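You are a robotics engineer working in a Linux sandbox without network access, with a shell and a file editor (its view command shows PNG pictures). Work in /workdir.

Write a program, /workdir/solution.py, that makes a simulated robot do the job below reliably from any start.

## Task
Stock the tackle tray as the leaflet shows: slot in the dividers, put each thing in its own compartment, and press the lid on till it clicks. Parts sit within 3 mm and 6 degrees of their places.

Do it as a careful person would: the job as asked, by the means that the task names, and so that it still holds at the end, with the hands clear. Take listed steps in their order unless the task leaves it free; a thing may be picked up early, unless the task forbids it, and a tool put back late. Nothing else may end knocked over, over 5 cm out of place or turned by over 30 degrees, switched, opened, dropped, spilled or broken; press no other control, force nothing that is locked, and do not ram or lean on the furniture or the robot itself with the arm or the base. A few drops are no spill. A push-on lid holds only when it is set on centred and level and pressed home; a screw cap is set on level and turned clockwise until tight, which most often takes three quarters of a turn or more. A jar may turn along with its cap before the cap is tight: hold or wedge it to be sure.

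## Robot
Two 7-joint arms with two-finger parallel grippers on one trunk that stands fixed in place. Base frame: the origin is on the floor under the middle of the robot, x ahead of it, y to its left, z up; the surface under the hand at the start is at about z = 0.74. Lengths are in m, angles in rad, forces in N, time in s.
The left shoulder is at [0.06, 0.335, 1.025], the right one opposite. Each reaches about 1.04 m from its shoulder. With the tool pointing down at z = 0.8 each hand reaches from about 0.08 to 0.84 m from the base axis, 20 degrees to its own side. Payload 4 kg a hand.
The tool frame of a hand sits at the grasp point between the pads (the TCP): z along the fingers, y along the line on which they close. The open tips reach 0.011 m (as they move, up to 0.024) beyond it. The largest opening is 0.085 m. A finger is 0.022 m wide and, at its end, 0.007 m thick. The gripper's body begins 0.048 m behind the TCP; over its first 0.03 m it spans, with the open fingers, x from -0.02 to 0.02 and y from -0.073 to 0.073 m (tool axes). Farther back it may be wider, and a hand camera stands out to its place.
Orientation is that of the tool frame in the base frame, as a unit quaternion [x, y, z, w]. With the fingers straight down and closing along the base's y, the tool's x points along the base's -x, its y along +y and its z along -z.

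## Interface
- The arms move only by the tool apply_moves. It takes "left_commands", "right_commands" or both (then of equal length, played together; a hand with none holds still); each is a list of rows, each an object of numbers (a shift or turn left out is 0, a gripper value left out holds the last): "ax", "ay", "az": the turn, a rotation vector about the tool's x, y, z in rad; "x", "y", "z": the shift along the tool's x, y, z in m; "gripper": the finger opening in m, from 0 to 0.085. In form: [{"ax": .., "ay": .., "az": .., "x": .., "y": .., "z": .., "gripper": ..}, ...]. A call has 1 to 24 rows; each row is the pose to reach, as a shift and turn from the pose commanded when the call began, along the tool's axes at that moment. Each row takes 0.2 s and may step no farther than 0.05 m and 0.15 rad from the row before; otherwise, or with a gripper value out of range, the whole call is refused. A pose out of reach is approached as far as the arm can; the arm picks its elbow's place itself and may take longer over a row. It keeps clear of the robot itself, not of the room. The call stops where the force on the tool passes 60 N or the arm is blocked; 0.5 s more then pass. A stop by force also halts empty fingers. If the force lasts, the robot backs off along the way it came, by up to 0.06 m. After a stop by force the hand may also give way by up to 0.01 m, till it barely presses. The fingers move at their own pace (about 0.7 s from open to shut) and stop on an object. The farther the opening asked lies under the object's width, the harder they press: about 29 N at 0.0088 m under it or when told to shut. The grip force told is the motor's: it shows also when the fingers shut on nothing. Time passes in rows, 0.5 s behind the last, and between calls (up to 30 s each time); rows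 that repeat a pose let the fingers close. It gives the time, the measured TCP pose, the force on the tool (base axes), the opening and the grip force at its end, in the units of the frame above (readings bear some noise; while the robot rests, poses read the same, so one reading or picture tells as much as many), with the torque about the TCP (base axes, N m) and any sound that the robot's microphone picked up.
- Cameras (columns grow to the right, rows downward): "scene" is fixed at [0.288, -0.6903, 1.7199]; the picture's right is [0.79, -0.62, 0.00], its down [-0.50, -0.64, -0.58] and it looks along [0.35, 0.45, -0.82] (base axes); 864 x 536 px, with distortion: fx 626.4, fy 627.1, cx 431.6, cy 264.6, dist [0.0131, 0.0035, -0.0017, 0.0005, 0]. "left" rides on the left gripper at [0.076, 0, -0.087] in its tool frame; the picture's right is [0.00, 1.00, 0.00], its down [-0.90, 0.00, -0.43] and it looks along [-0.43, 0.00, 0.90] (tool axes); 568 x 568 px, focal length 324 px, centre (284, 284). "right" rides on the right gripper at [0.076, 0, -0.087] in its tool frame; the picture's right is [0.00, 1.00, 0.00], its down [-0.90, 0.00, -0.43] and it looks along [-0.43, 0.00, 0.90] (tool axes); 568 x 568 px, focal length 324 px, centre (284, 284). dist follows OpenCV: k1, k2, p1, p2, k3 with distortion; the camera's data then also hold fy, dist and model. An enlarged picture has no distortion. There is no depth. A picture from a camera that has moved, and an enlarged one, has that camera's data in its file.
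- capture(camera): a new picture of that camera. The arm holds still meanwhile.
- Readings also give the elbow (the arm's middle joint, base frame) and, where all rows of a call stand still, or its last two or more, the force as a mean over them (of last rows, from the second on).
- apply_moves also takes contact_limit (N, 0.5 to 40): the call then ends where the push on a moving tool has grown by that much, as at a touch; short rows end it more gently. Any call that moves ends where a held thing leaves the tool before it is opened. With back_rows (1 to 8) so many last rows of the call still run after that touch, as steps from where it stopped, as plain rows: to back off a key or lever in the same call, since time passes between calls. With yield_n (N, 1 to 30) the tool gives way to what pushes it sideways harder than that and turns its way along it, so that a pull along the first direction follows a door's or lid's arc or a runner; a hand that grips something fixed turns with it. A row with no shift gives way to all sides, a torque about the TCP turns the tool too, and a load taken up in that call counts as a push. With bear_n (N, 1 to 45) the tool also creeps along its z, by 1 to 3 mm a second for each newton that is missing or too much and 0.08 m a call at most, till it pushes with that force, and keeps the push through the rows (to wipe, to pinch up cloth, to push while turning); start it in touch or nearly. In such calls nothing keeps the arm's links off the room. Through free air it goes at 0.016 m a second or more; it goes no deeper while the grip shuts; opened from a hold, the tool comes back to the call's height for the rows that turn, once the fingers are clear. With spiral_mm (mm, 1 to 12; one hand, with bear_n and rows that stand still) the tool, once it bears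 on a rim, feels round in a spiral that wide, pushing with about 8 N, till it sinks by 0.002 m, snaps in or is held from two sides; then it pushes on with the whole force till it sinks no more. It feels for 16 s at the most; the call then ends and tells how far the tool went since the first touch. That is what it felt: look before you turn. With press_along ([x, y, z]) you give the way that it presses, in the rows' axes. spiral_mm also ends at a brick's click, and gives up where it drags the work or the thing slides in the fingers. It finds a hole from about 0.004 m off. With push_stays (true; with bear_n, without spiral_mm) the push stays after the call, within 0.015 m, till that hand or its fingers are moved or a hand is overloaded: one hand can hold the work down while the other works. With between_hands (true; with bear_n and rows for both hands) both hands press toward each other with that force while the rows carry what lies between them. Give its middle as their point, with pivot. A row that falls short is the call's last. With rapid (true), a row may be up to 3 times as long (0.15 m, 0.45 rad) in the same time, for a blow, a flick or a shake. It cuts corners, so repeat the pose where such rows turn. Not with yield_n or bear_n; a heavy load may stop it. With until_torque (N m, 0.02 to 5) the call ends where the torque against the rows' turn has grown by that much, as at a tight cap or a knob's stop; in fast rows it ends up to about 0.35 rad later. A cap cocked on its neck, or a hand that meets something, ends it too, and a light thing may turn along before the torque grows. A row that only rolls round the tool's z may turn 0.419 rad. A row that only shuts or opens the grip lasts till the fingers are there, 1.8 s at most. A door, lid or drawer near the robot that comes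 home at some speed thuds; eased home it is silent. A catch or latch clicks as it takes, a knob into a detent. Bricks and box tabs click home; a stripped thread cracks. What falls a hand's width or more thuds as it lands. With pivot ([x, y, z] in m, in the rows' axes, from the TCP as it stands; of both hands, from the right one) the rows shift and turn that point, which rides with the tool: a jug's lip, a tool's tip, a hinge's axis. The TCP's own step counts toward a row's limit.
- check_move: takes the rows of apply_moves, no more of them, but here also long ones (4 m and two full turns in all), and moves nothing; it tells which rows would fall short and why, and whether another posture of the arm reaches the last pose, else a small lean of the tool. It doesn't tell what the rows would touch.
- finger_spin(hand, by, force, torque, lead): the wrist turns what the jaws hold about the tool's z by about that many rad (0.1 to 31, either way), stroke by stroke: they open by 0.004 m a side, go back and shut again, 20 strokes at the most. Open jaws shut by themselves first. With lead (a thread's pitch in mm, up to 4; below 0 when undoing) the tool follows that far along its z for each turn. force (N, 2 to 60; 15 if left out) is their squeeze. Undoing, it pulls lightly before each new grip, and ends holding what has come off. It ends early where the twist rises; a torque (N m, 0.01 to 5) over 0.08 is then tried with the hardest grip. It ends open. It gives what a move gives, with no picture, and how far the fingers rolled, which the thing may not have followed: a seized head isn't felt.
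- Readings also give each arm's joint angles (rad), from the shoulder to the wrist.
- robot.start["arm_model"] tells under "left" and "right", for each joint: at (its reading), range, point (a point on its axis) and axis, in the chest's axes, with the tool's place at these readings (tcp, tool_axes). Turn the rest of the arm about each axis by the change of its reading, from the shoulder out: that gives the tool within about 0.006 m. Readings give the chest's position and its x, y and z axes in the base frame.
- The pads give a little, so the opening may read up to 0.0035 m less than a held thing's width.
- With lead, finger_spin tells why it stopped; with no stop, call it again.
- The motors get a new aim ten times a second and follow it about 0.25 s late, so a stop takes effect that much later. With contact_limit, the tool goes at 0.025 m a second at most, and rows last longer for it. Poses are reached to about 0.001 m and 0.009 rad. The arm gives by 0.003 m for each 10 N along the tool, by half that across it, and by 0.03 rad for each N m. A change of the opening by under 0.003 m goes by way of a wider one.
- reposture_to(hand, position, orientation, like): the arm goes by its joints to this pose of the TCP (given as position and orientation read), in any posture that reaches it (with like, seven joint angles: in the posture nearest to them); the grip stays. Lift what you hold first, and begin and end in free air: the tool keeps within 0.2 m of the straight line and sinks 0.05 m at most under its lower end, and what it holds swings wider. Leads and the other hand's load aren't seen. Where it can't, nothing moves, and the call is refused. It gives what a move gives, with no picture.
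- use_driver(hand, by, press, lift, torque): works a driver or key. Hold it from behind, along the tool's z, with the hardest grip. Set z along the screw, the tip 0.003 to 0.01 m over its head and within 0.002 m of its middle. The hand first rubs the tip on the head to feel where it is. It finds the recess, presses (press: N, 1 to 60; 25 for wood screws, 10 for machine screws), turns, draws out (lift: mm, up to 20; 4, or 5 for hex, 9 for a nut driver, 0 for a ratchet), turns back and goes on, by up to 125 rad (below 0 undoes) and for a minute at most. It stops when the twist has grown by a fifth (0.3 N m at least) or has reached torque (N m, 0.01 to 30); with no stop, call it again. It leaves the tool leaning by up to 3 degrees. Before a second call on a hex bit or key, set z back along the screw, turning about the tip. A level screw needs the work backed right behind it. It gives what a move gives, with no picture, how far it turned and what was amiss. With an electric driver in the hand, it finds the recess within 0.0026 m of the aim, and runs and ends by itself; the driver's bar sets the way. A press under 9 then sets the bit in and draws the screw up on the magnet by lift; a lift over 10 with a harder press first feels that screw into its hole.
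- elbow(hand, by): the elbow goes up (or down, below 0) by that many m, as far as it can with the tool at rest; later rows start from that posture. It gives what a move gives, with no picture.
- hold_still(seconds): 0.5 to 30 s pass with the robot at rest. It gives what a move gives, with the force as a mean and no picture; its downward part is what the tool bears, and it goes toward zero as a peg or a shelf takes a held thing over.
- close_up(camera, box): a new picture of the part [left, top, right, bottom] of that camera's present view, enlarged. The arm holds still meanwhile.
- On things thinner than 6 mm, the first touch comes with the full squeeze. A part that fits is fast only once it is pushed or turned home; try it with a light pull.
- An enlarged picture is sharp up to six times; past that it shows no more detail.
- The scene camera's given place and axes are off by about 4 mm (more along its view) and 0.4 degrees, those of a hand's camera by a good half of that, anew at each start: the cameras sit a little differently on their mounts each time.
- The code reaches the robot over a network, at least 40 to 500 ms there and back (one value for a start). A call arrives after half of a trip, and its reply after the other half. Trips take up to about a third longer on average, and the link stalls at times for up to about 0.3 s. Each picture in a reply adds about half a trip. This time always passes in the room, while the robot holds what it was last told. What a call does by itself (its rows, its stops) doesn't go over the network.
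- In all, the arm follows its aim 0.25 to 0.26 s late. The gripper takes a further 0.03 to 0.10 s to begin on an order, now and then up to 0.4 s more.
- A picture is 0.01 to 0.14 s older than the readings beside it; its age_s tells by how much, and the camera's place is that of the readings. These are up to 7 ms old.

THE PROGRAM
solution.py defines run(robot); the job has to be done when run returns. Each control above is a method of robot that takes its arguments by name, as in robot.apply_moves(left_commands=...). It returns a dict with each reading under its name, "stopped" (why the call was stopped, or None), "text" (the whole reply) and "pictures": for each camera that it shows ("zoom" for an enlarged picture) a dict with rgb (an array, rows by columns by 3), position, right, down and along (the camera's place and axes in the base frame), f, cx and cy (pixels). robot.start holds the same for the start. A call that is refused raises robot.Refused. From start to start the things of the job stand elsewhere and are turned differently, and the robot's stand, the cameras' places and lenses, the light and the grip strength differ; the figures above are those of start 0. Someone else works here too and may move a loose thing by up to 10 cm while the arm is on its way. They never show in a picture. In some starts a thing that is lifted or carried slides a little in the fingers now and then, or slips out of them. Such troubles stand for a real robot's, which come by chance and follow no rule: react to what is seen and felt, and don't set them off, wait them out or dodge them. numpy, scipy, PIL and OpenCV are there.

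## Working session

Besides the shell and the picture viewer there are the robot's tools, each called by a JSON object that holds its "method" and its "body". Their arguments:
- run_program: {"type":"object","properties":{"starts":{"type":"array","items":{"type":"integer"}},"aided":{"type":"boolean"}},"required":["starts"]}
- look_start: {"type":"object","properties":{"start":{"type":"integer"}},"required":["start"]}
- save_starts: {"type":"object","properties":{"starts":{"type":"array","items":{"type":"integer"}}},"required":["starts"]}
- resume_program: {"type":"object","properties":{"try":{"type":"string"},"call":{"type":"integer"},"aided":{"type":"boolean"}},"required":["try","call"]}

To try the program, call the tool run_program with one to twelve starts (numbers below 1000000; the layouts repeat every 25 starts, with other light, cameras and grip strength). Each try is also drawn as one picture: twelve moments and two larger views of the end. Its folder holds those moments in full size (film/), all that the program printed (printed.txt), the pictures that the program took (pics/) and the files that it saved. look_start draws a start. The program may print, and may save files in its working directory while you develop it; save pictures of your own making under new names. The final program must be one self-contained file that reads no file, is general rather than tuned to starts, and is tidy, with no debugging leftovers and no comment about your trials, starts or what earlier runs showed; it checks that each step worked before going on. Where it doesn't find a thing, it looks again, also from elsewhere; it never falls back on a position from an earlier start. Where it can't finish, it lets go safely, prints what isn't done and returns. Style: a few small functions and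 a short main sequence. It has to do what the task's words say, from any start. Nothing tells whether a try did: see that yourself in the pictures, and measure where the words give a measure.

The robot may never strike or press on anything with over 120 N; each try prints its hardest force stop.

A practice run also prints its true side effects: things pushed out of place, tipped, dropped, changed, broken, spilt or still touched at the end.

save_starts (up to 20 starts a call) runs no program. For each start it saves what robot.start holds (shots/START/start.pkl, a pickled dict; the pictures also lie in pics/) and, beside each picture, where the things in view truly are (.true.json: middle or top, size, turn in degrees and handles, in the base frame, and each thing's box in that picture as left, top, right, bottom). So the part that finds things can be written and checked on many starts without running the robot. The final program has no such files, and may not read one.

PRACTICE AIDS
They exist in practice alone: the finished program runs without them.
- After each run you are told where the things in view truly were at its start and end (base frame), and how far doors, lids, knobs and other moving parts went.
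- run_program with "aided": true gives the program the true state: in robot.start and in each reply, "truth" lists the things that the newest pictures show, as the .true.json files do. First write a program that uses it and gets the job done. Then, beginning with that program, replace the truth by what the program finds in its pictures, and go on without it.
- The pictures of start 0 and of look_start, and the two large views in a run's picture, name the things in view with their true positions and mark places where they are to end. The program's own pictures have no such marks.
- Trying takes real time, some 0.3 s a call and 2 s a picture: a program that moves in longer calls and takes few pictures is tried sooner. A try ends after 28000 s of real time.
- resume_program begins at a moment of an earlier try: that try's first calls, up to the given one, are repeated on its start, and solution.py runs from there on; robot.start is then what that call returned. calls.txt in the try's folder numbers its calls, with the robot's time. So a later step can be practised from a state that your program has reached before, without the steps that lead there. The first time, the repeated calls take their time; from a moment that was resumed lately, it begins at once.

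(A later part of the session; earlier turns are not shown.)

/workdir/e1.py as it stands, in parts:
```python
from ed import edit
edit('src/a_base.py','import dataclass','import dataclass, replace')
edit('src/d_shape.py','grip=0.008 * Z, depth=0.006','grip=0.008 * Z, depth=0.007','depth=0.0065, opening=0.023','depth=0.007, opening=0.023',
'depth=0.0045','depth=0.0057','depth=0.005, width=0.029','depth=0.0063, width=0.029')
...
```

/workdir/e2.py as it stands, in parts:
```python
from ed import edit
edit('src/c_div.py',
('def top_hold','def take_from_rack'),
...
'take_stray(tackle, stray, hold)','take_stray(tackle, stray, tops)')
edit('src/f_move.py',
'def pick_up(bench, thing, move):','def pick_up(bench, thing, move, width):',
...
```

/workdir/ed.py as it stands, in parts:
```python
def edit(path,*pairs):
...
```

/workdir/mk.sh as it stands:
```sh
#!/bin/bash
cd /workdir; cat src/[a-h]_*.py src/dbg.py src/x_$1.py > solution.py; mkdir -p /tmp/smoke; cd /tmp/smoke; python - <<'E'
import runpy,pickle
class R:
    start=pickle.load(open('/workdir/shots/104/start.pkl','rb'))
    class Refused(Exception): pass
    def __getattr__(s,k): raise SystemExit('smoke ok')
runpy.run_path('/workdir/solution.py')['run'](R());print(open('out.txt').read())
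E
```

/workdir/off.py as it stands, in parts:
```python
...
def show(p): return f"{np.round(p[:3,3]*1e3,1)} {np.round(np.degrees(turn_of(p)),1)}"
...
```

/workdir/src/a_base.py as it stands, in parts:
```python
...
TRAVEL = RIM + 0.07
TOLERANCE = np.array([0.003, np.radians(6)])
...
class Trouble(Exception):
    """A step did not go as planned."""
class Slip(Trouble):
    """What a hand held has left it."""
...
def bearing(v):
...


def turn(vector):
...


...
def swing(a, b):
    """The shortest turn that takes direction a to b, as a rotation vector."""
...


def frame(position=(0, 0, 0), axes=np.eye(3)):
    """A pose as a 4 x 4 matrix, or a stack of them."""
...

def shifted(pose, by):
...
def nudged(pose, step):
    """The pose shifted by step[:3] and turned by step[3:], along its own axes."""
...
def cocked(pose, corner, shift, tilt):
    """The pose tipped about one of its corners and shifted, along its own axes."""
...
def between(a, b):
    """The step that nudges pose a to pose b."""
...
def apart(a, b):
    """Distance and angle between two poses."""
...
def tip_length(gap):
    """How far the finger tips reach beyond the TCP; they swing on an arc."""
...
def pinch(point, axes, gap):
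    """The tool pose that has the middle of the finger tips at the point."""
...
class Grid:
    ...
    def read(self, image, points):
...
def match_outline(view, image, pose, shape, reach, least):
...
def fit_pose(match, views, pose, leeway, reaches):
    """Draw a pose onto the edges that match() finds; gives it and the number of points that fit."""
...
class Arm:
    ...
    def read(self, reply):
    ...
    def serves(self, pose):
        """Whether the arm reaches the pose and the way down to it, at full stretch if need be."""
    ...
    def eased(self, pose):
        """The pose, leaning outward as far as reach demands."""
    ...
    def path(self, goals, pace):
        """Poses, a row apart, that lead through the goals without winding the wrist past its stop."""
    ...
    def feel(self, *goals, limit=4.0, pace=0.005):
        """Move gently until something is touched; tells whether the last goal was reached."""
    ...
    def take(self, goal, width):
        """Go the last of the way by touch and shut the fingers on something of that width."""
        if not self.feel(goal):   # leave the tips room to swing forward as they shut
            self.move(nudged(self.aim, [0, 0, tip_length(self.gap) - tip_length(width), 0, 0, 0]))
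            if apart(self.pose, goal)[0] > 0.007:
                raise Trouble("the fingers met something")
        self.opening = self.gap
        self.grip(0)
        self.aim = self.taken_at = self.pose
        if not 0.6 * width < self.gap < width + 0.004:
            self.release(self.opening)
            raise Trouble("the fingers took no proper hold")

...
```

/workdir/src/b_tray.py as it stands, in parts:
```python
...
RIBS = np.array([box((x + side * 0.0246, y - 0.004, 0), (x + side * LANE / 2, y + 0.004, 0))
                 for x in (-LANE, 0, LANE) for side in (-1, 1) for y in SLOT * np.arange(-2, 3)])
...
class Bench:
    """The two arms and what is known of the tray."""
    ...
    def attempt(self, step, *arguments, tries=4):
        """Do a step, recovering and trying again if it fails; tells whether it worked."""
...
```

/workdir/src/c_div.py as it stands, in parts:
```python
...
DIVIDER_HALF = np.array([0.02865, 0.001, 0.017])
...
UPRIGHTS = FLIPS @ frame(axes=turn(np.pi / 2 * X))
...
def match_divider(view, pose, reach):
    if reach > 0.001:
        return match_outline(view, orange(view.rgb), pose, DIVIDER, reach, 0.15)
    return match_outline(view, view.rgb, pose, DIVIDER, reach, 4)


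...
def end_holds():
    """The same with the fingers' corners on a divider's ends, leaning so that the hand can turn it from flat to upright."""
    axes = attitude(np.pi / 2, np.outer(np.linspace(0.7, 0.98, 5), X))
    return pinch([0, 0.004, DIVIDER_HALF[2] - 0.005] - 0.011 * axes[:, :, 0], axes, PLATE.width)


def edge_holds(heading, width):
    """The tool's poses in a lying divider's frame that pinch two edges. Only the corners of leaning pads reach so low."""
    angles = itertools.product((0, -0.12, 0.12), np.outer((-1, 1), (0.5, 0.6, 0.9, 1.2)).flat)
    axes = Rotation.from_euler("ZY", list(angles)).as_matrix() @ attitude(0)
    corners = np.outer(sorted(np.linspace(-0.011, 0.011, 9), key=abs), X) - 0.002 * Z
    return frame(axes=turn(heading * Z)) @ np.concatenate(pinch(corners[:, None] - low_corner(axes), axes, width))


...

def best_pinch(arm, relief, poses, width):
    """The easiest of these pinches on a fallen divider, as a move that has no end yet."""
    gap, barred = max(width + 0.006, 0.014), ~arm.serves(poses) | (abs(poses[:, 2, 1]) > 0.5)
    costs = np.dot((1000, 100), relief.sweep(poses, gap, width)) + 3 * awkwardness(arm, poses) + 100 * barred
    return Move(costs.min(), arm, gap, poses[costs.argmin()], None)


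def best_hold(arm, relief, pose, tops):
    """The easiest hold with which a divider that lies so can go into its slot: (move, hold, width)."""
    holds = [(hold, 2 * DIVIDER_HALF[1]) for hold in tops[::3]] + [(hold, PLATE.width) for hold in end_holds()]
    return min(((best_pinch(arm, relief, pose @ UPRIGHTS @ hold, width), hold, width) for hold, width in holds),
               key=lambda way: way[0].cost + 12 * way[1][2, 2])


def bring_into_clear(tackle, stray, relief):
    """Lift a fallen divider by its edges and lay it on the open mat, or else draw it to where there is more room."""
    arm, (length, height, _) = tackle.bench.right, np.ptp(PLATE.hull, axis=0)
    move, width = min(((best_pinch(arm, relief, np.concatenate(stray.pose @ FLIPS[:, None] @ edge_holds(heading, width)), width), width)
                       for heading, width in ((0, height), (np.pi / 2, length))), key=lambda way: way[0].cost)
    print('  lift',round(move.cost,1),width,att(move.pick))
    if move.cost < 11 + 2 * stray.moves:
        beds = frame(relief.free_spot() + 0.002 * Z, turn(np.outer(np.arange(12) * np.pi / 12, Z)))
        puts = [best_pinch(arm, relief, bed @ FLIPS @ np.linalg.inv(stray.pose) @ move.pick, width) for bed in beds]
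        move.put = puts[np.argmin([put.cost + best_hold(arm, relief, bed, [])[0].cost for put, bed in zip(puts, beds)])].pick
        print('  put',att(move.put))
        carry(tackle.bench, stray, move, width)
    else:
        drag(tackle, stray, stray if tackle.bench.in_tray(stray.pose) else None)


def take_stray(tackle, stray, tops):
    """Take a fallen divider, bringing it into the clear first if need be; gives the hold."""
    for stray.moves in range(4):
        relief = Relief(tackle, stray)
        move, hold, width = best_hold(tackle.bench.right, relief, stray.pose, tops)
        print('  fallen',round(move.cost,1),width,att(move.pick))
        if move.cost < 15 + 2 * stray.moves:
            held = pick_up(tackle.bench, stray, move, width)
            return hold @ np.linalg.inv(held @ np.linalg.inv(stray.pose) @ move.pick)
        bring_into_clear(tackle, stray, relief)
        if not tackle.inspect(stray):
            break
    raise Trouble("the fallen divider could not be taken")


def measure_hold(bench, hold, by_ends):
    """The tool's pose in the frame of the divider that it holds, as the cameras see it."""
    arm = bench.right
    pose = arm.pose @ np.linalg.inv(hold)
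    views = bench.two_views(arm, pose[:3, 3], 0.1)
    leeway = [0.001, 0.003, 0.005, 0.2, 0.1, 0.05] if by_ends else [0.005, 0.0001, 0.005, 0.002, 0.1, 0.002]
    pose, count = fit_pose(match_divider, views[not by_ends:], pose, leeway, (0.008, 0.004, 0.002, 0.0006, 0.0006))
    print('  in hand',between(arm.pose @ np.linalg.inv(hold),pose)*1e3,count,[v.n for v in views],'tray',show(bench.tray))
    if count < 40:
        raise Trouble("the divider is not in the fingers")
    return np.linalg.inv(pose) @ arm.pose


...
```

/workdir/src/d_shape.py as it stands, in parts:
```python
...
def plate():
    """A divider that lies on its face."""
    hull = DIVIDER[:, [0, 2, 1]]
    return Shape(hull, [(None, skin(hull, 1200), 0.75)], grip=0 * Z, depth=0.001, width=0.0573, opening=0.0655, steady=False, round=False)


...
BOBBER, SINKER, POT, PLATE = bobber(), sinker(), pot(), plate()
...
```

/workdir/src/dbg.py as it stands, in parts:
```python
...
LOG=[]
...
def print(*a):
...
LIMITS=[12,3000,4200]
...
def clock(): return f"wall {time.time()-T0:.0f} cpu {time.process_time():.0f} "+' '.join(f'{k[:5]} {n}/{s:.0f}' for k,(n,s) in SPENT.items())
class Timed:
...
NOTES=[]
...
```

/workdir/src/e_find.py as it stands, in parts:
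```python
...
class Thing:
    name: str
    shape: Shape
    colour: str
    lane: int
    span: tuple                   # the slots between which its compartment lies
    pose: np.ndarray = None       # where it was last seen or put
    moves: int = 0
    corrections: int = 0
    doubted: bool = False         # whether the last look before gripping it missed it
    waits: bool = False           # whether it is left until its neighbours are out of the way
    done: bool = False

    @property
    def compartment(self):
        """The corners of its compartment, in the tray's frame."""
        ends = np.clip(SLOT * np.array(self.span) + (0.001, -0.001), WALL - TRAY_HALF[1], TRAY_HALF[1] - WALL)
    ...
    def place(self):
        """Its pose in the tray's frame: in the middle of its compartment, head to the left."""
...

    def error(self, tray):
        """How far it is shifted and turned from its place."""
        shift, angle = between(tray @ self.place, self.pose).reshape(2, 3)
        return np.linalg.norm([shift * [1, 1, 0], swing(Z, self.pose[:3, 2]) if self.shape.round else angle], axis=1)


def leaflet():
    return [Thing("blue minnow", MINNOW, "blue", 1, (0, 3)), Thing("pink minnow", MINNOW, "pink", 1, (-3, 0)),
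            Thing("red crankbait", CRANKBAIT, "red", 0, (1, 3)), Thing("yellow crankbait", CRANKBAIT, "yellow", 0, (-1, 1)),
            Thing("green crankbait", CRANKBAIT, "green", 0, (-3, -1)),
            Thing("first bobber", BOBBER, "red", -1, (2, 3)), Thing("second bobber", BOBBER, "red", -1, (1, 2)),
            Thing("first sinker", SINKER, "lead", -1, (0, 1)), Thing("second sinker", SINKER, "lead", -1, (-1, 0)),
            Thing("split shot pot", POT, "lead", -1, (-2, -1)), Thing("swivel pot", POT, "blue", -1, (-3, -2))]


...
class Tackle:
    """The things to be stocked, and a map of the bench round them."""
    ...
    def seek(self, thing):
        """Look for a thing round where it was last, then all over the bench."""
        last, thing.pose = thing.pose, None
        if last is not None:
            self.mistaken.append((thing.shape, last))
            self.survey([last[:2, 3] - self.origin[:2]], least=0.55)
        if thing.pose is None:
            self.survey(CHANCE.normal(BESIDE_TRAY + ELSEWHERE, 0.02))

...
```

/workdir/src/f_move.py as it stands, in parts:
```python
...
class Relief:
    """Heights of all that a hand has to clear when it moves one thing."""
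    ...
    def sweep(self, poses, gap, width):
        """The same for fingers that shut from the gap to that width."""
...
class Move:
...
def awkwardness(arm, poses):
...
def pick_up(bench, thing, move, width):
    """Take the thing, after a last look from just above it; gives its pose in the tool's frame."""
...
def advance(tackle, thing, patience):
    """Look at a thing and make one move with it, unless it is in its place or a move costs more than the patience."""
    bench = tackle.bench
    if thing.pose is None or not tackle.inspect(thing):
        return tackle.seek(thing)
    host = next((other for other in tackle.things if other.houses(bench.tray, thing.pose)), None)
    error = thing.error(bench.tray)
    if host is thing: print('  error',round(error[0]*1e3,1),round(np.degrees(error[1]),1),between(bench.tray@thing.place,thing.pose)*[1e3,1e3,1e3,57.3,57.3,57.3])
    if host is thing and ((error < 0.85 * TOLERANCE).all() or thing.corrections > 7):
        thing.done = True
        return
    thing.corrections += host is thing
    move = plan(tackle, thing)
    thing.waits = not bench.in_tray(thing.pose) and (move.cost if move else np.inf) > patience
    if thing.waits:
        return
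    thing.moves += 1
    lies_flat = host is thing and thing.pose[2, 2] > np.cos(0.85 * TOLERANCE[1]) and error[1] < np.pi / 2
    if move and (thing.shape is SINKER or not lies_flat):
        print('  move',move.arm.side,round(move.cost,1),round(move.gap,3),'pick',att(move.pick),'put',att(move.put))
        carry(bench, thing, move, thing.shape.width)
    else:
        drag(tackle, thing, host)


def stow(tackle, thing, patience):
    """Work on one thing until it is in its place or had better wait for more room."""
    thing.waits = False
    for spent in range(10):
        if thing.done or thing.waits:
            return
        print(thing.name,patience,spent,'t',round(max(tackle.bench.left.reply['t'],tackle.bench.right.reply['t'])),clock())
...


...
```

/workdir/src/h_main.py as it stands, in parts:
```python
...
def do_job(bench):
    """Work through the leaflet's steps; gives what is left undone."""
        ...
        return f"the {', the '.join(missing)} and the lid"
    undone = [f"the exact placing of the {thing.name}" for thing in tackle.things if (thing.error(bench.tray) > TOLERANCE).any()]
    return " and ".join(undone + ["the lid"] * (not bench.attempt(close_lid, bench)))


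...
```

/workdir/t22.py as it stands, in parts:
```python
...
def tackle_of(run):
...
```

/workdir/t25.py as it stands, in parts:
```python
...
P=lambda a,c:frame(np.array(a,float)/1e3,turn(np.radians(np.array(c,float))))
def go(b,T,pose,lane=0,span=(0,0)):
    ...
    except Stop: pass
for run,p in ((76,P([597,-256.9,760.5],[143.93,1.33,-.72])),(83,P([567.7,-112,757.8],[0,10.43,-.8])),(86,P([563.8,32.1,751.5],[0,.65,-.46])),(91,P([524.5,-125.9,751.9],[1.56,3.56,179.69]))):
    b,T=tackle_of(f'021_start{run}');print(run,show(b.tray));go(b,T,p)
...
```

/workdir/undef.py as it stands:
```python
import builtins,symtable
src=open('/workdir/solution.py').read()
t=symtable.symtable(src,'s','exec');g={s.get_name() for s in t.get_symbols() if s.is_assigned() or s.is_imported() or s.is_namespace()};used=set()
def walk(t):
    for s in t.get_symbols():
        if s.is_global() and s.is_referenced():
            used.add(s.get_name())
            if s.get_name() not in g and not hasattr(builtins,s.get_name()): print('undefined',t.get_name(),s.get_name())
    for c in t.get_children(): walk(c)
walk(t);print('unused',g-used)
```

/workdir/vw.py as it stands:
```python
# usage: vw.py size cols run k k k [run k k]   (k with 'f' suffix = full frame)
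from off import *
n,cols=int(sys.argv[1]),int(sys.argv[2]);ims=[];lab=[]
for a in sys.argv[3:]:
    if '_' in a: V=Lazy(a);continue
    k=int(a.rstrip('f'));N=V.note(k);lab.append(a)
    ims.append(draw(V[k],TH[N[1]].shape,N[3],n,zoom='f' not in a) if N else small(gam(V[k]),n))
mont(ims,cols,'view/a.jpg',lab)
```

View /workdir/view/a.jpg

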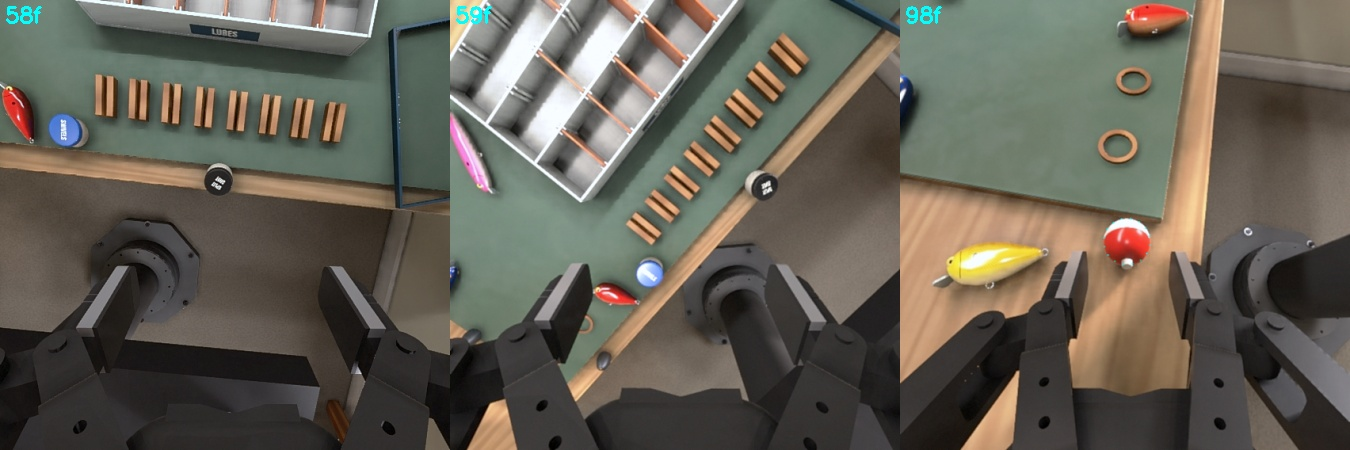

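```bash
cd /workdir && f(){ awk '/  fallen/{p=1} /^divider/{p=0} p' runs/$1/out.txt | grep -vE "slid|track|RIBS|released" | sed "s/ at \[.*\] t / t /; s/ tray \[.*//; s/  */ /g; s/\[ /[/g; s/ \]/]/g; s/\['.*//; s/ moved .*//" | sed -E 's/([0-9]\.[0-9])[0-9]+ /\1 /g' | cut -c1-110; }; echo 150; f 034_start150 | sed -n 3,22p; echo 111; f 034_start111; echo 155; f 034_start155;
```

```text
150
 fallen 8.7 0.0 [628. -306. 769.] [-90. -0. 44.]
 took 56.3 [-1.3 -1.6 -3.3 5.8 7.0 -1.23] [-0.9 0.1 4.6]
 in hand [-0.5 -1.5 -1.5 -173.1 -6.6 5.92] 58.5 [101, 102]
 in hand [0.9 1.7 2.2 141.6 1.5 -0.72] 80.0 [104, 105]
 in hand [-0.6 -2.0 -2.1 -155.4 -1.9 -0.17] 67.0 [107, 108]
 in hand [0.2 1.5 2.4 154.3 0.9 -0.22] 79.0 [110, 111]
 in hand [-0.1 -2.1 -2.3 -167.2 1.0 1.31] 59.5 [113, 114]
Trouble: the divider does not go into its slot. t 634.1
 fallen 9.8 0.0 [630. -305. 768.] [-89. -1. 46.]
Trouble: the fingers met something. t 715.1
 fallen 9.9 0.0 [630. -306. 768.] [-89. -2. 47.]
Trouble: the fingers met something. t 779.4
 fallen 8.2 0.0 [629. -304. 769.] [-89. 0. 44.]
 took 56.5 [0.3 -1.0 -4.4 0.3 -1.3 0.55] [0.2 0.1 2.4]
 in hand [0.9 2.6 -0.4 107.0 -5.0 0.36] 77.0 [155, 156]
 in hand [-1.5 -2.1 -2.2 -147.9 -0. -0.46] 69.0 [158, 159]
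 in hand [0.6 1.5 2.3 145.9 -0.4 2.05] 80.0 [161, 162]
 in hand [-0.7 -1.9 -2.1 -157.2 -0.8 0.91] 69.5 [164, 165]
 in hand [1.2 1.8 2.4 157.3 0.1 -1.04] 79.0 [167, 168]
Trouble: the divider does not go into its slot. t 873.2
111
 fallen 115.5 0.0 [614. -213. 773.] [-180. -1. 38.]
 lift 7.3 0.0 [630. -213. 775.] [7. 1. -28.]
 put [569. 48. 772.] [-53. 0. -29.]
Trouble: what was held slipped out. t 352.9
Trouble: what was held slipped out. t 357.8
 fallen 114.2 0.0 [621. -186. 773.] [-180. -1. 33.]
 lift 5.5 0.0 [624. -186. 775.] [0. 1. -28.]
 put [556. 54. 772.] [-60. 0. -29.]
 took 56.2 [1.7 0.2 -1.5 -1.8 -0.3 -0.22] [0.4 -1.2 5.4]
 staged [-1.1 1.1 1.52] [-1. 0.7 2.2] 56.0
 inspect right [59, 60] [561.3 44.1 751.5] [-0.0 0.0 31.22] tilt 0
 fallen 7.5 0.0 [552. 60. 769.] [121. 0. 46.]
 took 56.4 [-1.8 -0.9 -2.1 -4.5 5.6 -0.84] [-1. 1.3 5.7]
 in hand [-0.5 -0.9 -2.8 -163.4 0.1 2.79] 55.5 [63, 64]
 in hand [0.5 1.8 2.9 167.9 -2.4 -2.12] 77.5 [66, 67]
 in hand [-0.4 -1.5 -1.5 -105.2 3.5 1.11] 71.0 [69, 70]
 in hand [0.8 1.0 1.7 98.7 -6.7 -1.69] 78.5 [72, 73]
 in hand [0.2 2.1 1.8 152.5 5.7 -0.52] 52.0 [75, 76]
Trouble: the divider does not go into its slot. t 459.0
 fallen 7.7 0.0 [552. 58. 769.] [121. 0. 46.]
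 took 56.3 [-2.3 0.4 -1.8 1.6 -4.5 6.76] [-0.4 1.1 4.7]
 in hand [-0.6 -1.1 -2.2 -158.8 3.3 -1.97] 67.0 [105, 106]
 in hand [0.7 1.9 2.7 188.5 -1.7 1.49] 62.0 [108, 109]
 in hand [-0.6 -3.0 -2.6 -208.8 1.5 0.54] 66.5 [111, 112]
 in hand [0.6 2.4 3.1 208.1 -0.9 -0.33] 61.5 [114, 115]
 in hand [-0.8 -2.5 -2.4 -184.1 1.7 2.34] 67.5 [117, 118]
Trouble: the divider does not go into its slot. t 639.4
 fallen 7.9 0.0 [552. 58. 769.] [121. 0. 46.]
 took 56.6 [-1.1 -0.5 -3.4 0.9 -0.9 7.28] [-3.3 0. 5.4]
 in hand [-0.5 -1.5 -3.0 -181.2 -5.4 0.41] 67.0 [133, 134]
 in hand [0.4 2.6 3.1 205.9 -4.3 -7.53] 63.5 [136, 137]
 in hand [-0.4 -2.6 -2.2 -184.8 0.7 -1.75] 68.5 [139, 140]
Trouble: what was held slipped out. t 744.4
 fallen 146.4 0.0 [623. -214. 784.] [-124. -36. 51.]
 lift 1.6 0.0 [624. -193. 797.] [151. -5. 16.]
 put [553. 30. 773.] [-113. 0. 52.]
Trouble: the fingers took no proper hold. t 803.3
 fallen 20.9 0.0 [632. -175. 796.] [-113. -4. -9.]
 lift 14.8 0.0 [629. -179. 800.] [64. -1. -10.]
 drag right -0.3 0.0 [629. -179. 812.] [-23. 0. 0.] [-0.0 -18.3 -0.] -67.5 [-0.0 0.8 -8.24] [0.2 0. 0.5]
 dragged [-0.5 -0.1 -5.6] [0.1 -0.3 2.8]
 inspect right [153, 154] [625.2 -180.6 761.6] [6.3 -11.9 140.34] tilt 10
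 fallen 38.8 0.0 [613. -199. 776.] [-129. -8. 57.]
 lift 18.6 0.0 [636. -192. 783.] [-33. 8. 35.]
 drag right -0.3 0.0 [625. -181. 793.] [-39. 0. 0.] [0.8 -17.6 -0.] -51.8 [-0.2 0.2 8.67] [-0.2 -0.1 -0.1]
 inspect right [155, 156] [625.5 -183.3 771.] [-36.7 21.6 -21.91] tilt 42
 fallen 24.8 0.0 [629. -189. 796.] [-118. -13. 9.]
 lift 18.3 0.0 [625. -193. 799.] [-123. -8. 27.]
 drag right -0.3 0.0 [626. -183. 813.] [-28. 0. 0.] [0.0 -15.3 -0.] -62.8 [0.6 0.2 -10.21] [0.9 0.2 1.2]
 dragged [0.0 0.2 -5.8] [0.3 -0.4 2.8]
 inspect right [157, 158] [624.5 -184.2 771.] [11.0 34.6 -34.54] tilt 36
 fallen 145.9 0.0 [621. -206. 785.] [-126. -36. 50.]
 lift 2.0 0.0 [631. -189. 794.] [150. -4. -1.]
 put [555. 39. 775.] [-113. 0. 34.]
Trouble: the fingers met something. t 938.3
 fallen 146.0 0.0 [621. -206. 784.] [-126. -35. 50.]
 lift 2.1 0.0 [631. -189. 793.] [150. -4. -1.]
 put [555. 39. 775.] [-113. 0. 34.]
Trouble: the fingers met something. t 990.7
 fallen 33.0 0.0 [613. -201. 779.] [-133. -17. 57.]
 lift 16.6 0.0 [624. -192. 789.] [-41. 16. -18.]
 drag right -0.3 0.0 [624. -183. 805.] [-43. 0. 0.] [0.6 -15.6 -0.] -47.4 [-0.1 -0.3 -2.07] [0.4 -0.5 -0.5]
 dragged [0.0 -0.5 -4.9] [0.6 -0.2 1.6]
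 inspect right [171, 172] [619.7 -187.7 758.4] [4.9 3.9 154.91] tilt 5
 fallen 36.6 0.0 [613. -205. 776.] [-115. -3. 46.]
 lift 18.8 0.0 [623. -187. 782.] [-32. -4. -26.]
 drag right 0.0 0.0 [620. -188. 786.] [-25. 0. 0.] [3.3 -12.9 -0.] -65.7 [0.9 0.2 18.67] [0.7 -0.2 1.4]
 inspect right [173, 174] [622.9 -186.4 767.1] [26.3 5.6 143.75] tilt 20
 fallen 33.7 0.0 [618. -203. 786.] [-126. -18. 40.]
 lift 20.8 0.0 [628. -185. 790.] [-33. -10. -11.]
 drag right -0.3 0.0 [623. -186. 804.] [-36. 0. 0.] [0.2 -14.2 -0.] -54.9 [-0.0 0.6 -1.25] [1. -0.1 0.7]
 dragged [0.2 -0.5 -3.5] [-0.4 -0.8 1.3]
 inspect right [175, 176] [620.5 -189.8 763.6] [-12.4 10.1 -26.17] tilt 16
 fallen 31.1 0.0 [616. -204. 785.] [-117. -7. 35.]
 lift 25.3 0.0 [627. -187. 786.] [162. 13. 26.]
 drag right -0.3 0.0 [621. -190. 797.] [-27. 0. 0.] [1.5 -11.4 -0.] -63.6 [0.4 0.3 7.36] [0.5 -1. 0.5]
 inspect right [177, 178] [621.1 -189.9 766.8] [166.3 -38.5 -26.81] tilt 161
Trouble: the fallen divider could not be taken. t 1137.4
Not done: 1 of the dividers, the tackle and the lid.
END wall 1689 cpu 94 apply 422/1274 repos 1/6 captu 93/157 close 88/143
155
 fallen 31.6 0.0 [610. -44. 773.] [-173. 0. 42.]
 lift 7.6 0.0 [622. -43. 775.] [7. -0. -29.]
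 put [554. 127. 772.] [90. 0. -29.]
Trouble: the fingers met something. t 202.7
 fallen 33.3 0.0 [611. -44. 772.] [-173. 0. 46.]
 lift 8.0 0.0 [624. -43. 775.] [7. -0. -29.]
 put [554. 127. 772.] [90. 0. -29.]
Trouble: the fingers met something. t 243.8
 fallen 32.0 0.0 [615. -43. 772.] [-174. -0. 42.]
 lift 7.8 0.0 [635. -41. 775.] [-1. 0. -29.]
 put [554. 135. 772.] [83. 0. -29.]
 took 56.9 [-0.4 -0.1 -2.5 -2.0 0.0 3.] [-0.7 -0.1 0.5]
 staged [1.3 0.2 0.82] [0.1 0.3 1.4] 56.9
 inspect right [41, 42] [555.1 133.9 750.9] [-0.0 -0.0 -179.93] tilt 0
 fallen 6.6 0.0 [555. 120. 769.] [-90. -0. 34.]
 took 56.1 [-0.8 0.5 -3.8 4.0 3.1 5.76] [-1.2 -0.2 3.5]
 in hand [0.9 0.9 0.6 1.1 -0.4 3.88] 76.5 [45, 46]
 seat [0.4 -0.3 0.3] []
 check 47 [0. 0.0 0. 0. 0. 0.58]
```

```bash
cd /workdir && python vw.py 330 4 034_start150 101 102 104 105 034_start111 105 106 108 109
```

```text
(no output)
```

View /workdir/view/a.jpg

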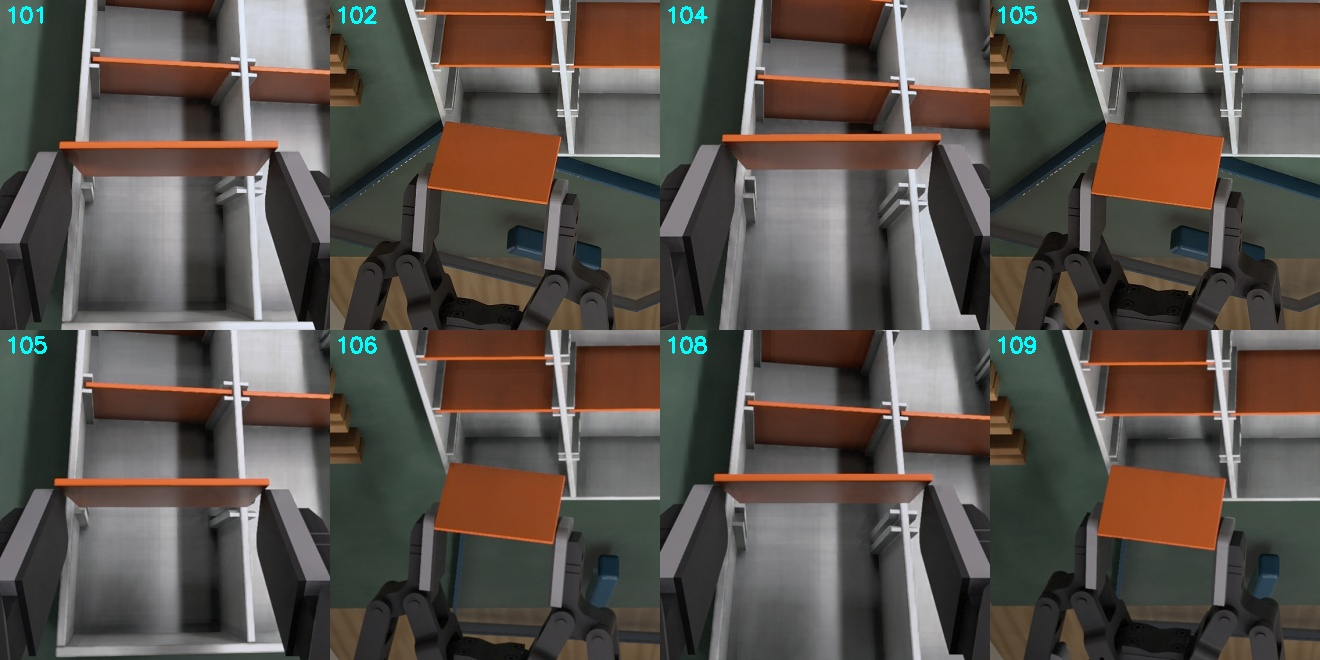

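```bash
cd /workdir && cat > fl.sh <<'E'
#!/bin/bash
awk '/^swivel/{exit} /  inspect/{p=1} /^divider/{p=0} p' runs/$1/out.txt | grep -vE "slid|track|RIBS|released|  put|leaflet|sighted" | sed "s/ at \[.*\] t / t /; s/ tray \[.*//; s/  */ /g; s/\[ /[/g; s/ \]/]/g; s/\['.*//; s/ moved .*//" | sed -E 's/([1-9][0-9]*\.[0-9])[0-9]+/\1/g; s/\.([] ])/\1/g' | cut -c1-110
E
chmod +x fl.sh; ./fl.sh 034_start157; ./fl.sh 034_start160;  ./fl.sh 034_start9 | grep -A7 -B4 "met some" 
```

```text
 inspect right [34, 35] [639.9 -123.9 784.7] [-38.7 98.8 103.2] tilt 87
 fallen 2.9 0.002 [621 -125 804] [179 -3 44]
 took 1.9 [0.79 0.51 0.58 -1.4 -3.6 -0.22] [-0.7 -0.3 -0.4]
 in hand [-1.5 -0.16 0.8 -3.2 99.2 0.98] 72.0 [43, 44]
 seat [1.0 1.5 0.7] []
 check 45 [0.07 0.35 0 0 0 -0.99]
 inspect right [58, 59] [573.5 -131.6 755.3] [0.34 0.03 104] tilt 0
 fallen 128.8 0.0573 [560 -135 773] [-166 -0 34]
 lift 8.2 0.0573 [569 -133 776] [7 0 -28]
Trouble: the fingers met something t 403.9
 inspect right [64, 65] [576.8 -130.9 754.8] [0.02 0.06 104.8] tilt 0
 fallen 129.8 0.0573 [564 -134 773] [-165 0 34]
 lift 8.9 0.0573 [572 -132 775] [8 -0 -29]
Trouble: the fingers met something t 444.6
 inspect right [70, 71] [579.6 -130.1 755.5] [0.4 1.0 -75.1] tilt 1
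 fallen 128.2 0.0573 [567 -134 774] [-165 -1 34]
 lift 7.6 0.0573 [580 -130 776] [8 1 -28]
Trouble: the fingers took no proper hold t 494.0
 inspect right [76, 77] [580.5 -109.8 755.5] [0.13 1.5 -74.6] tilt 1
 fallen 145.1 0.0573 [562 -115 773] [-165 -1 49]
 lift 34.3 0.034 [579 -104 779] [112 1 -30]
 drag right 0.9 0.0028 [581 -110 782] [105 0 0] [2.0 -30.6 -0] -14.6 [-1.1 0.07 -1.7] [-0.1 0 0.6]
 dragged [-0.49 -0.06 -0.2] [0.8 -0.2 3]
 inspect right [78, 79] [582.7 -135.1 754.8] [0.89 -0.81 93.9] tilt 1
 fallen 115.8 0.0573 [569 -136 773] [-176 -1 34]
 lift 5.6 0.0573 [583 -135 775] [-3 1 -29]
Trouble: the fingers took no proper hold t 581.0
 inspect right [84, 85] [588 -108.1 755.2] [-0.26 0.29 -87.4] tilt 0
 fallen 47.4 0.0573 [568 -109 772] [-177 -0 50]
 lift 42.7 0.034 [588 -98 779] [99 0 29]
 drag right 1.4 0.0028 [588 -102 781] [93 0 -6] [-5.4 -32.4 -0] -1.8 [-1.7 0.36 -0.58] [-0.2 -0.1 0.4]
 dragged [-0.09 -0.37 -0.3] [-0.6 1.6 2.4]
 inspect right [86, 87] [583.3 -137.3 755.3] [0.5 1.8 -89.1] tilt 2
 fallen 22.2 0.0573 [567 -138 773] [-179 -1 41]
 lift 5.2 0.0573 [581 -138 776] [1 1 -28]
Trouble: the fingers took no proper hold t 658.2
Not done: 4 of the dividers, the tackle and the lid.
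END wall 998 cpu 76 apply 234/748 captu 52/101 close 38/64
 inspect right [15, 16] [571.9 -140.8 754.7] [0.01 0.17 82.9] tilt 0
 fallen 16.4 0.0573 [585 -142 773] [-7 -0 34]
 lift 6.8 0.0573 [581 -142 775] [-0 -0 -29]
 took 56.8 [-0.02 0.11 -1.8 7.4 3.1 -4.0] [-0.2 0.2 0]
 staged [1.1 -0.67 0.82] [-0.7 -0.7 0.2] 56.8
 inspect right [23, 24] [490.4 101.2 751.4] [0.19 -0.21 0.1] tilt 0
 fallen 6.6 0.0573 [490 86 769] [-90 0 38]
 took 56.3 [0.31 -0.17 -4.1 -0.89 0.07 1.7] [-0.3 -0.2 2.8]
 in hand [0.38 0.15 -0.5 4.3 16.5 -2.9] 81.0 [27, 28]
 seat [0.79 0.27 0.3] []
 check 29 [0.01 -0.15 0 0 0 1.8]
 dragged [-0.28 -0.12 -16.9] [0 -0.8 0.8]
 inspect right [140, 141] [559.3 -360.4 760.7] [149.9 -2.7 -6.5] tilt 150
 fallen 33.1 0.0573 [561 -369 785] [-93 -4 20]
 lift 9.7 0.034 [549 -348 782] [7 -29 -20]
Trouble: the fingers met something t 1034.3
 inspect right [153, 154] [559.4 -360.2 761.6] [149.7 -2.7 -6.7] tilt 149
 fallen 32.2 0.0573 [561 -369 786] [-93 -4 20]
 lift 8.8 0.034 [549 -348 783] [7 -29 -20]
Trouble: what was held slipped out t 1091.9
 inspect right [166, 167] [559.2 -358.3 761.6] [146.6 1.1 -3.6] tilt 147
 fallen 30.2 0.0573 [560 -365 786] [-90 -3 17]
 lift 26.3 0.0573 [560 -364 788] [84 -1 -18]
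```

```bash
cd /workdir && python - <<'E'
from ed import edit
edit('src/a_base.py',('        if not self.feel(goal):   # leave','        self.opening = self.gap'),'''        if not self.feel(goal):
            if apart(self.pose, goal)[0] > 0.006:
                raise Trouble("the fingers met something")
            swing_out = tip_length(width) - tip_length(self.gap)       # the tips need this room as they shut
            self.move(nudged(self.aim, [0, 0, min(0, 0.0007 - swing_out), 0, 0, 0]))
''')
edit('src/d_shape.py','opening=0.0655, steady=False','opening=0.0655, steady=True')
edit('src/c_div.py','pinch([0, 0.004, DIVIDER_HALF[2] - 0.005]','pinch([0, 0.003, DIVIDER_HALF[2] - 0.005]',
('def best_pinch','def bring_into_clear'),'''def best_pinch(arm, relief, poses, width):
    """The easiest of these pinches on a fallen divider, as a move that has no end yet."""
    gap, barred = max(width + 0.006, 0.016), ~arm.serves(poses) | (abs(poses[:, 2, 1]) > 0.65)
    costs = np.dot((1000, 100), relief.sweep(poses, gap, width)) + 3 * awkwardness(arm, poses) + 100 * barred
    return Move(costs.min(), arm, gap, poses[costs.argmin()], None)


def best_hold(arm, relief, pose, tops):
    """The easiest hold with which a divider that lies so can go into its slot: (move, hold, width).

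    Pads that come askew onto its faces set it straight as they shut."""
    ways = [(hold, 2 * DIVIDER_HALF[1], skew) for hold in tops[::3] for skew in np.linspace(-0.45, 0.45, 7)]
    found = []
    for hold, width, skew in ways + [(hold, PLATE.width, 0) for hold in end_holds()]:
        move = best_pinch(arm, relief, cocked(pose @ UPRIGHTS, 0.01 * Z, 0, skew * X) @ hold, width)
        found.append((move.cost + 12 * hold[2, 2] + 20 * skew ** 2, move, hold, width))
    return min(found, key=lambda way: way[0])[1:]


''',
'move.cost < 11 + 2 * stray.moves','move.cost < 7 + 2 * stray.moves',
'''        relief = Relief(tackle, stray)
        move, hold''','''        if abs(stray.pose[2, 2]) > 0.996:       # it lies flat, and both fingers have to reach the ground
            stray.pose = frame(stray.pose[:3, 3], turn(bearing(stray.pose[:, 0]) * Z))
        relief = Relief(tackle, stray)
        move, hold''',
'if move.cost < 15 + 2 * stray.moves','if move.cost < 13 + 2 * stray.moves',
('            held = pick_up(tackle.bench, stray','        bring_into_clear(tackle, stray, relief)\n        if not'),'''            pick_up(tackle.bench, stray, move, width)
            return hold @ np.linalg.inv(move.pick) @ move.arm.pose if width == PLATE.width else hold
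''',
('    leeway = [0.001, 0.003, 0.005, 0.2',"    print('  in hand',between(arm.pose @ np"),'''    leeway = [0.001, 0.001, 0.005, 0.05, 0.1, 0.03] if by_ends else [0.005, 0.0001, 0.005, 0.002, 0.1, 0.002]
    pose, count = fit_pose(match_divider, views[1:], pose, leeway, (0.008, 0.004, 0.002, 0.0006, 0.0006))
    if by_ends:                   # it may also have tipped between the pads, which the hand's own camera shows
        pose, _ = fit_pose(match_divider, views, pose, leeway, (0.0015, 0.0015, 0.0006))
''',
'if reach > 0.001:\n        return match_outline(view, orange','if reach > 0.0015:\n        return match_outline(view, orange')
edit('src/h_main.py','tries=6','tries=8','(thing.error(bench.tray) > TOLERANCE).any()','(thing.error > TOLERANCE).any()')
edit('src/e_find.py','    moves: int = 0\n','    error: np.ndarray = None      # how far it was then shifted and turned from its place\n    searches: int = 0\n    moves: int = 0\n',
('    def error(self, tray):','def leaflet'),'''    def measure(self, tray):
        shift, angle = between(tray @ self.place, self.pose).reshape(2, 3)
        self.error = np.linalg.norm([shift * [1, 1, 0], swing(Z, self.pose[:3, 2]) if self.shape.round else angle], axis=1)


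''',
'        last, thing.pose = thing.pose, None\n','        last, thing.pose = thing.pose, None\n        thing.searches += 1\n')
edit('src/f_move.py','    error = thing.error(bench.tray)\n','    thing.measure(bench.tray)\n',
"round(error[0]*1e3,1),round(np.degrees(error[1]),1)","round(thing.error[0]*1e3,1),round(np.degrees(thing.error[1]),1)",
'((error < 0.85','((thing.error < 0.85','and error[1] < np.pi','and thing.error[1] < np.pi',
'if thing.done or thing.waits:','if thing.done or thing.waits or thing.searches > 6:')
E
python - <<'E'
import re
s=open('/workdir/t25.py').read()
s=s[:s.index('for run,p in')]+'''for run,p in (('034_start9',P([559.2,-357.7,761.7],[142.9,.6,-.6])),('034_start157',P([507,23,761],[36,0,0])),('021_start76',P([597,-256.9,760.5],[143.93,1.33,-.72])),('021_start83',P([567.7,-112,757.8],[0,10.43,-.8])),('021_start86',P([563.8,32.1,751.5],[0,.65,-.46])),('021_start91',P([524.5,-125.9,751.9],[1.56,3.56,179.69])),('034_start150',P([627.9,-288.4,751.4],[-.9,1.2,0]))):
    b,T=tackle_of(run);print(run,show(b.tray));go(b,T,p)
'''
open('/workdir/t26.py','w').write(s)
E
time python t26.py; python hist.py 034 | cut -c1-150 | head -70
```

```text
034_start9 [ 689. -279.  790.] [ 0.   0.  -0.1]
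  fallen 6.1 0.002 [ 559. -376.  782.] [-0. 36.  1.]
   -> pick []
034_start157 [639.7 -79.3 790. ] [0.  0.  0.2]
  fallen 4.3 0.002 [507.  39. 782.] [180.  28.   0.]
   -> pick []
021_start76 [ 735.2 -178.7  790. ] [0.  0.  0.5]
  fallen 14.4 0.002 [ 598. -273.  782.] [ 0. 28.  1.]
  lift 3.3 0.0573 [ 596. -268.  787.] [ 85.  -3. -33.]
  put [572.  59. 767.] [-22.   0. -69.]
   -> carry []
021_start83 [ 689.4 -125.8  790. ] [0. 0. 0.]
  fallen 50.6 0.0573 [ 571. -130.  776.] [-91. -10.  46.]
  lift 1.1 0.034 [ 560. -112.  783.] [ -1.  -0. -18.]
  put [610.  48. 776.] [ 75.   0. -29.]
   -> carry []
021_start86 [ 688.6 -123.9  790. ] [ 0.   0.  -0.3]
  fallen 33.0 0.0573 [564.  19. 771.] [-90.   0.  34.]
  lift 4.4 0.034 [562.  32. 775.] [180.   0.  29.]
  put [484.  43. 776.] [105.   0.  29.]
   -> carry []
021_start91 [ 686.9 -282.2  790. ] [0.  0.  0.4]
  fallen 21.0 0.0573 [ 524. -144.  770.] [-90.  -0.  46.]
  lift 8.8 0.0573 [ 524. -137.  772.] [97.  0. 29.]
   -> drag []
034_start150 [ 685.5 -127.4  790. ] [ 0.   0.  -0.2]
  fallen 7.4 0.0573 [ 628. -307.  770.] [-90.   0.  46.]
   -> pick []
152 green crankbait : t0 [r-0 g40 0,0>-0,-0] !has_moved t101 t0 [r-0 g40 3,-0>3,-0] L t0 e1.0/0.6 t0 e1.0/0.3
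160 green crankbait : t2 [l6 g40 -9,17>-7,18] !slipped_out t2 [l8 g34 -11,11>-10,12] Lx L t0 e3.9/0.3 DRAG t0 e0.1/0.8 t0 e0.1/1.9
166 second bobber : t69 [l4 g43 0,-46>-0,23] !slipped_out t162?101 SEEK SEEK t166?114 SEEK SEEK t162?127 SEEK SEEK t177?140 SEEK SEEK t164?153 SEEK SE
170 pink minnow : t30 t30 [l14 g33 0,-11>-6,-23] t31 [l11 g33 -11,0>14,0] t1 [r-0 g33 3,-0>3,-1] L t2 e0.2/1.7 t2 e0.2/1.6
170 blue minnow : t32 t32 [r19 g33 -6,0>-14,-0] !proper_hold t2 [r16 g33 -17,0>-14,-0] t3 [r-1 g45 6,6>9,6] L t0 e1.4/0.8 t2 e1.5/1.6
172 blue minnow : t146 t145 t142 [l36 g23 -6,-57>-11,46] t148 [l36 g45 -3,-57>-9,46] t19 [r2 g33 -14,0>5,-1] L t166 e12.8/178.6 [r54 g27 -6,-0>14,-0] 
23 first sinker : t2 [l0 g34 0,0>0,2] !slipped_out t34?96 SEEK t108 t109 [l12 g34 0,46>0,-57] t1 [l0 g34 0,0>0,1] L t1 e0.8/0.6 t1 e0.7/1.4
23 second bobber : t0 [l0 g43 0,0>0,0] !slipped_out t3 t0 [l6 g43 0,23>0,23] L t2 e0.3/2.1 t1 e0.5/1.3
23 first bobber : t1 t167?175 SEEK t113 [l9 g43 0,-57>0,46] t1 [l0 g43 0,0>0,1] L t1 e3.5/1.2 DRAG t2 e0.3/1.5 t2 e0.9/1.5
real	0m15.768s
user	0m14.900s
sys	0m1.527s
```

```bash
cd /workdir && sed -i 's/(0.5, 0.6, 0.9, 1.2)/(0.5, 0.6, 0.8, 0.95)/' src/c_div.py && cat > src/x_drop.py <<'E'
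LIMITS[:]=[14,1150,1900]
_e=enter_slot;DROP=[0]
def enter_slot(bench,place,hold,by_ends):
    r=bench.right
    if DROP[0]:
        DROP[0]=0;goal=bench.tray@place@frame(.052*Z)@hold
        over=[r.eased(shifted(p,(TRAVEL-p[2,3])*Z)) for p in (r.aim,goal) if p[2,3]<TRAVEL]
        poses=(r.path([*over,goal],.04)+[goal])[:24];k=rng.integers(1,max(2,len(poses)-2))
        rows=[dict(zip(("x","y","z","ax","ay","az"),between(r.aim,p).tolist())) for p in poses];rows[k]['gripper']=.02
        print('  DROP',k,len(poses),poses[k][:3,3]*1e3)
        r.read(r.robot.apply_moves(right_commands=rows));r.aim=r.pose if r.reply['stopped'] else poses[-1];r.taken_at=None;raise Slip('let fall')
    _e(bench,place,hold,by_ends)
def _run(robot):
    b=Bench(robot);b.attempt(b.calibrate);T=Tackle(b);ks=rng.choice(8,2,replace=False)
    for count in range(8):
        DROP[0]=count in ks
        if not b.attempt(slot_divider,T,count,tries=8): return print('Not done')
    b.attempt(b.withdraw);print('all stocked')
def run(robot):
  global rng
  rng=np.random.default_rng(int(abs(robot.start['pictures']['scene']['position'][0])*1e6))
  try: _run(Timed(robot))
  except Abort: print('ABORT')
  except Exception:
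    import traceback;print(traceback.format_exc())
  finally: print('END',clock());pickle.dump((LOG,NOTES),open('log.pkl','wb'))
E
./mk.sh drop && python undef.py; mkdir -p bak/035 && cp src/*.py bak/035
```

```text
smoke ok
```

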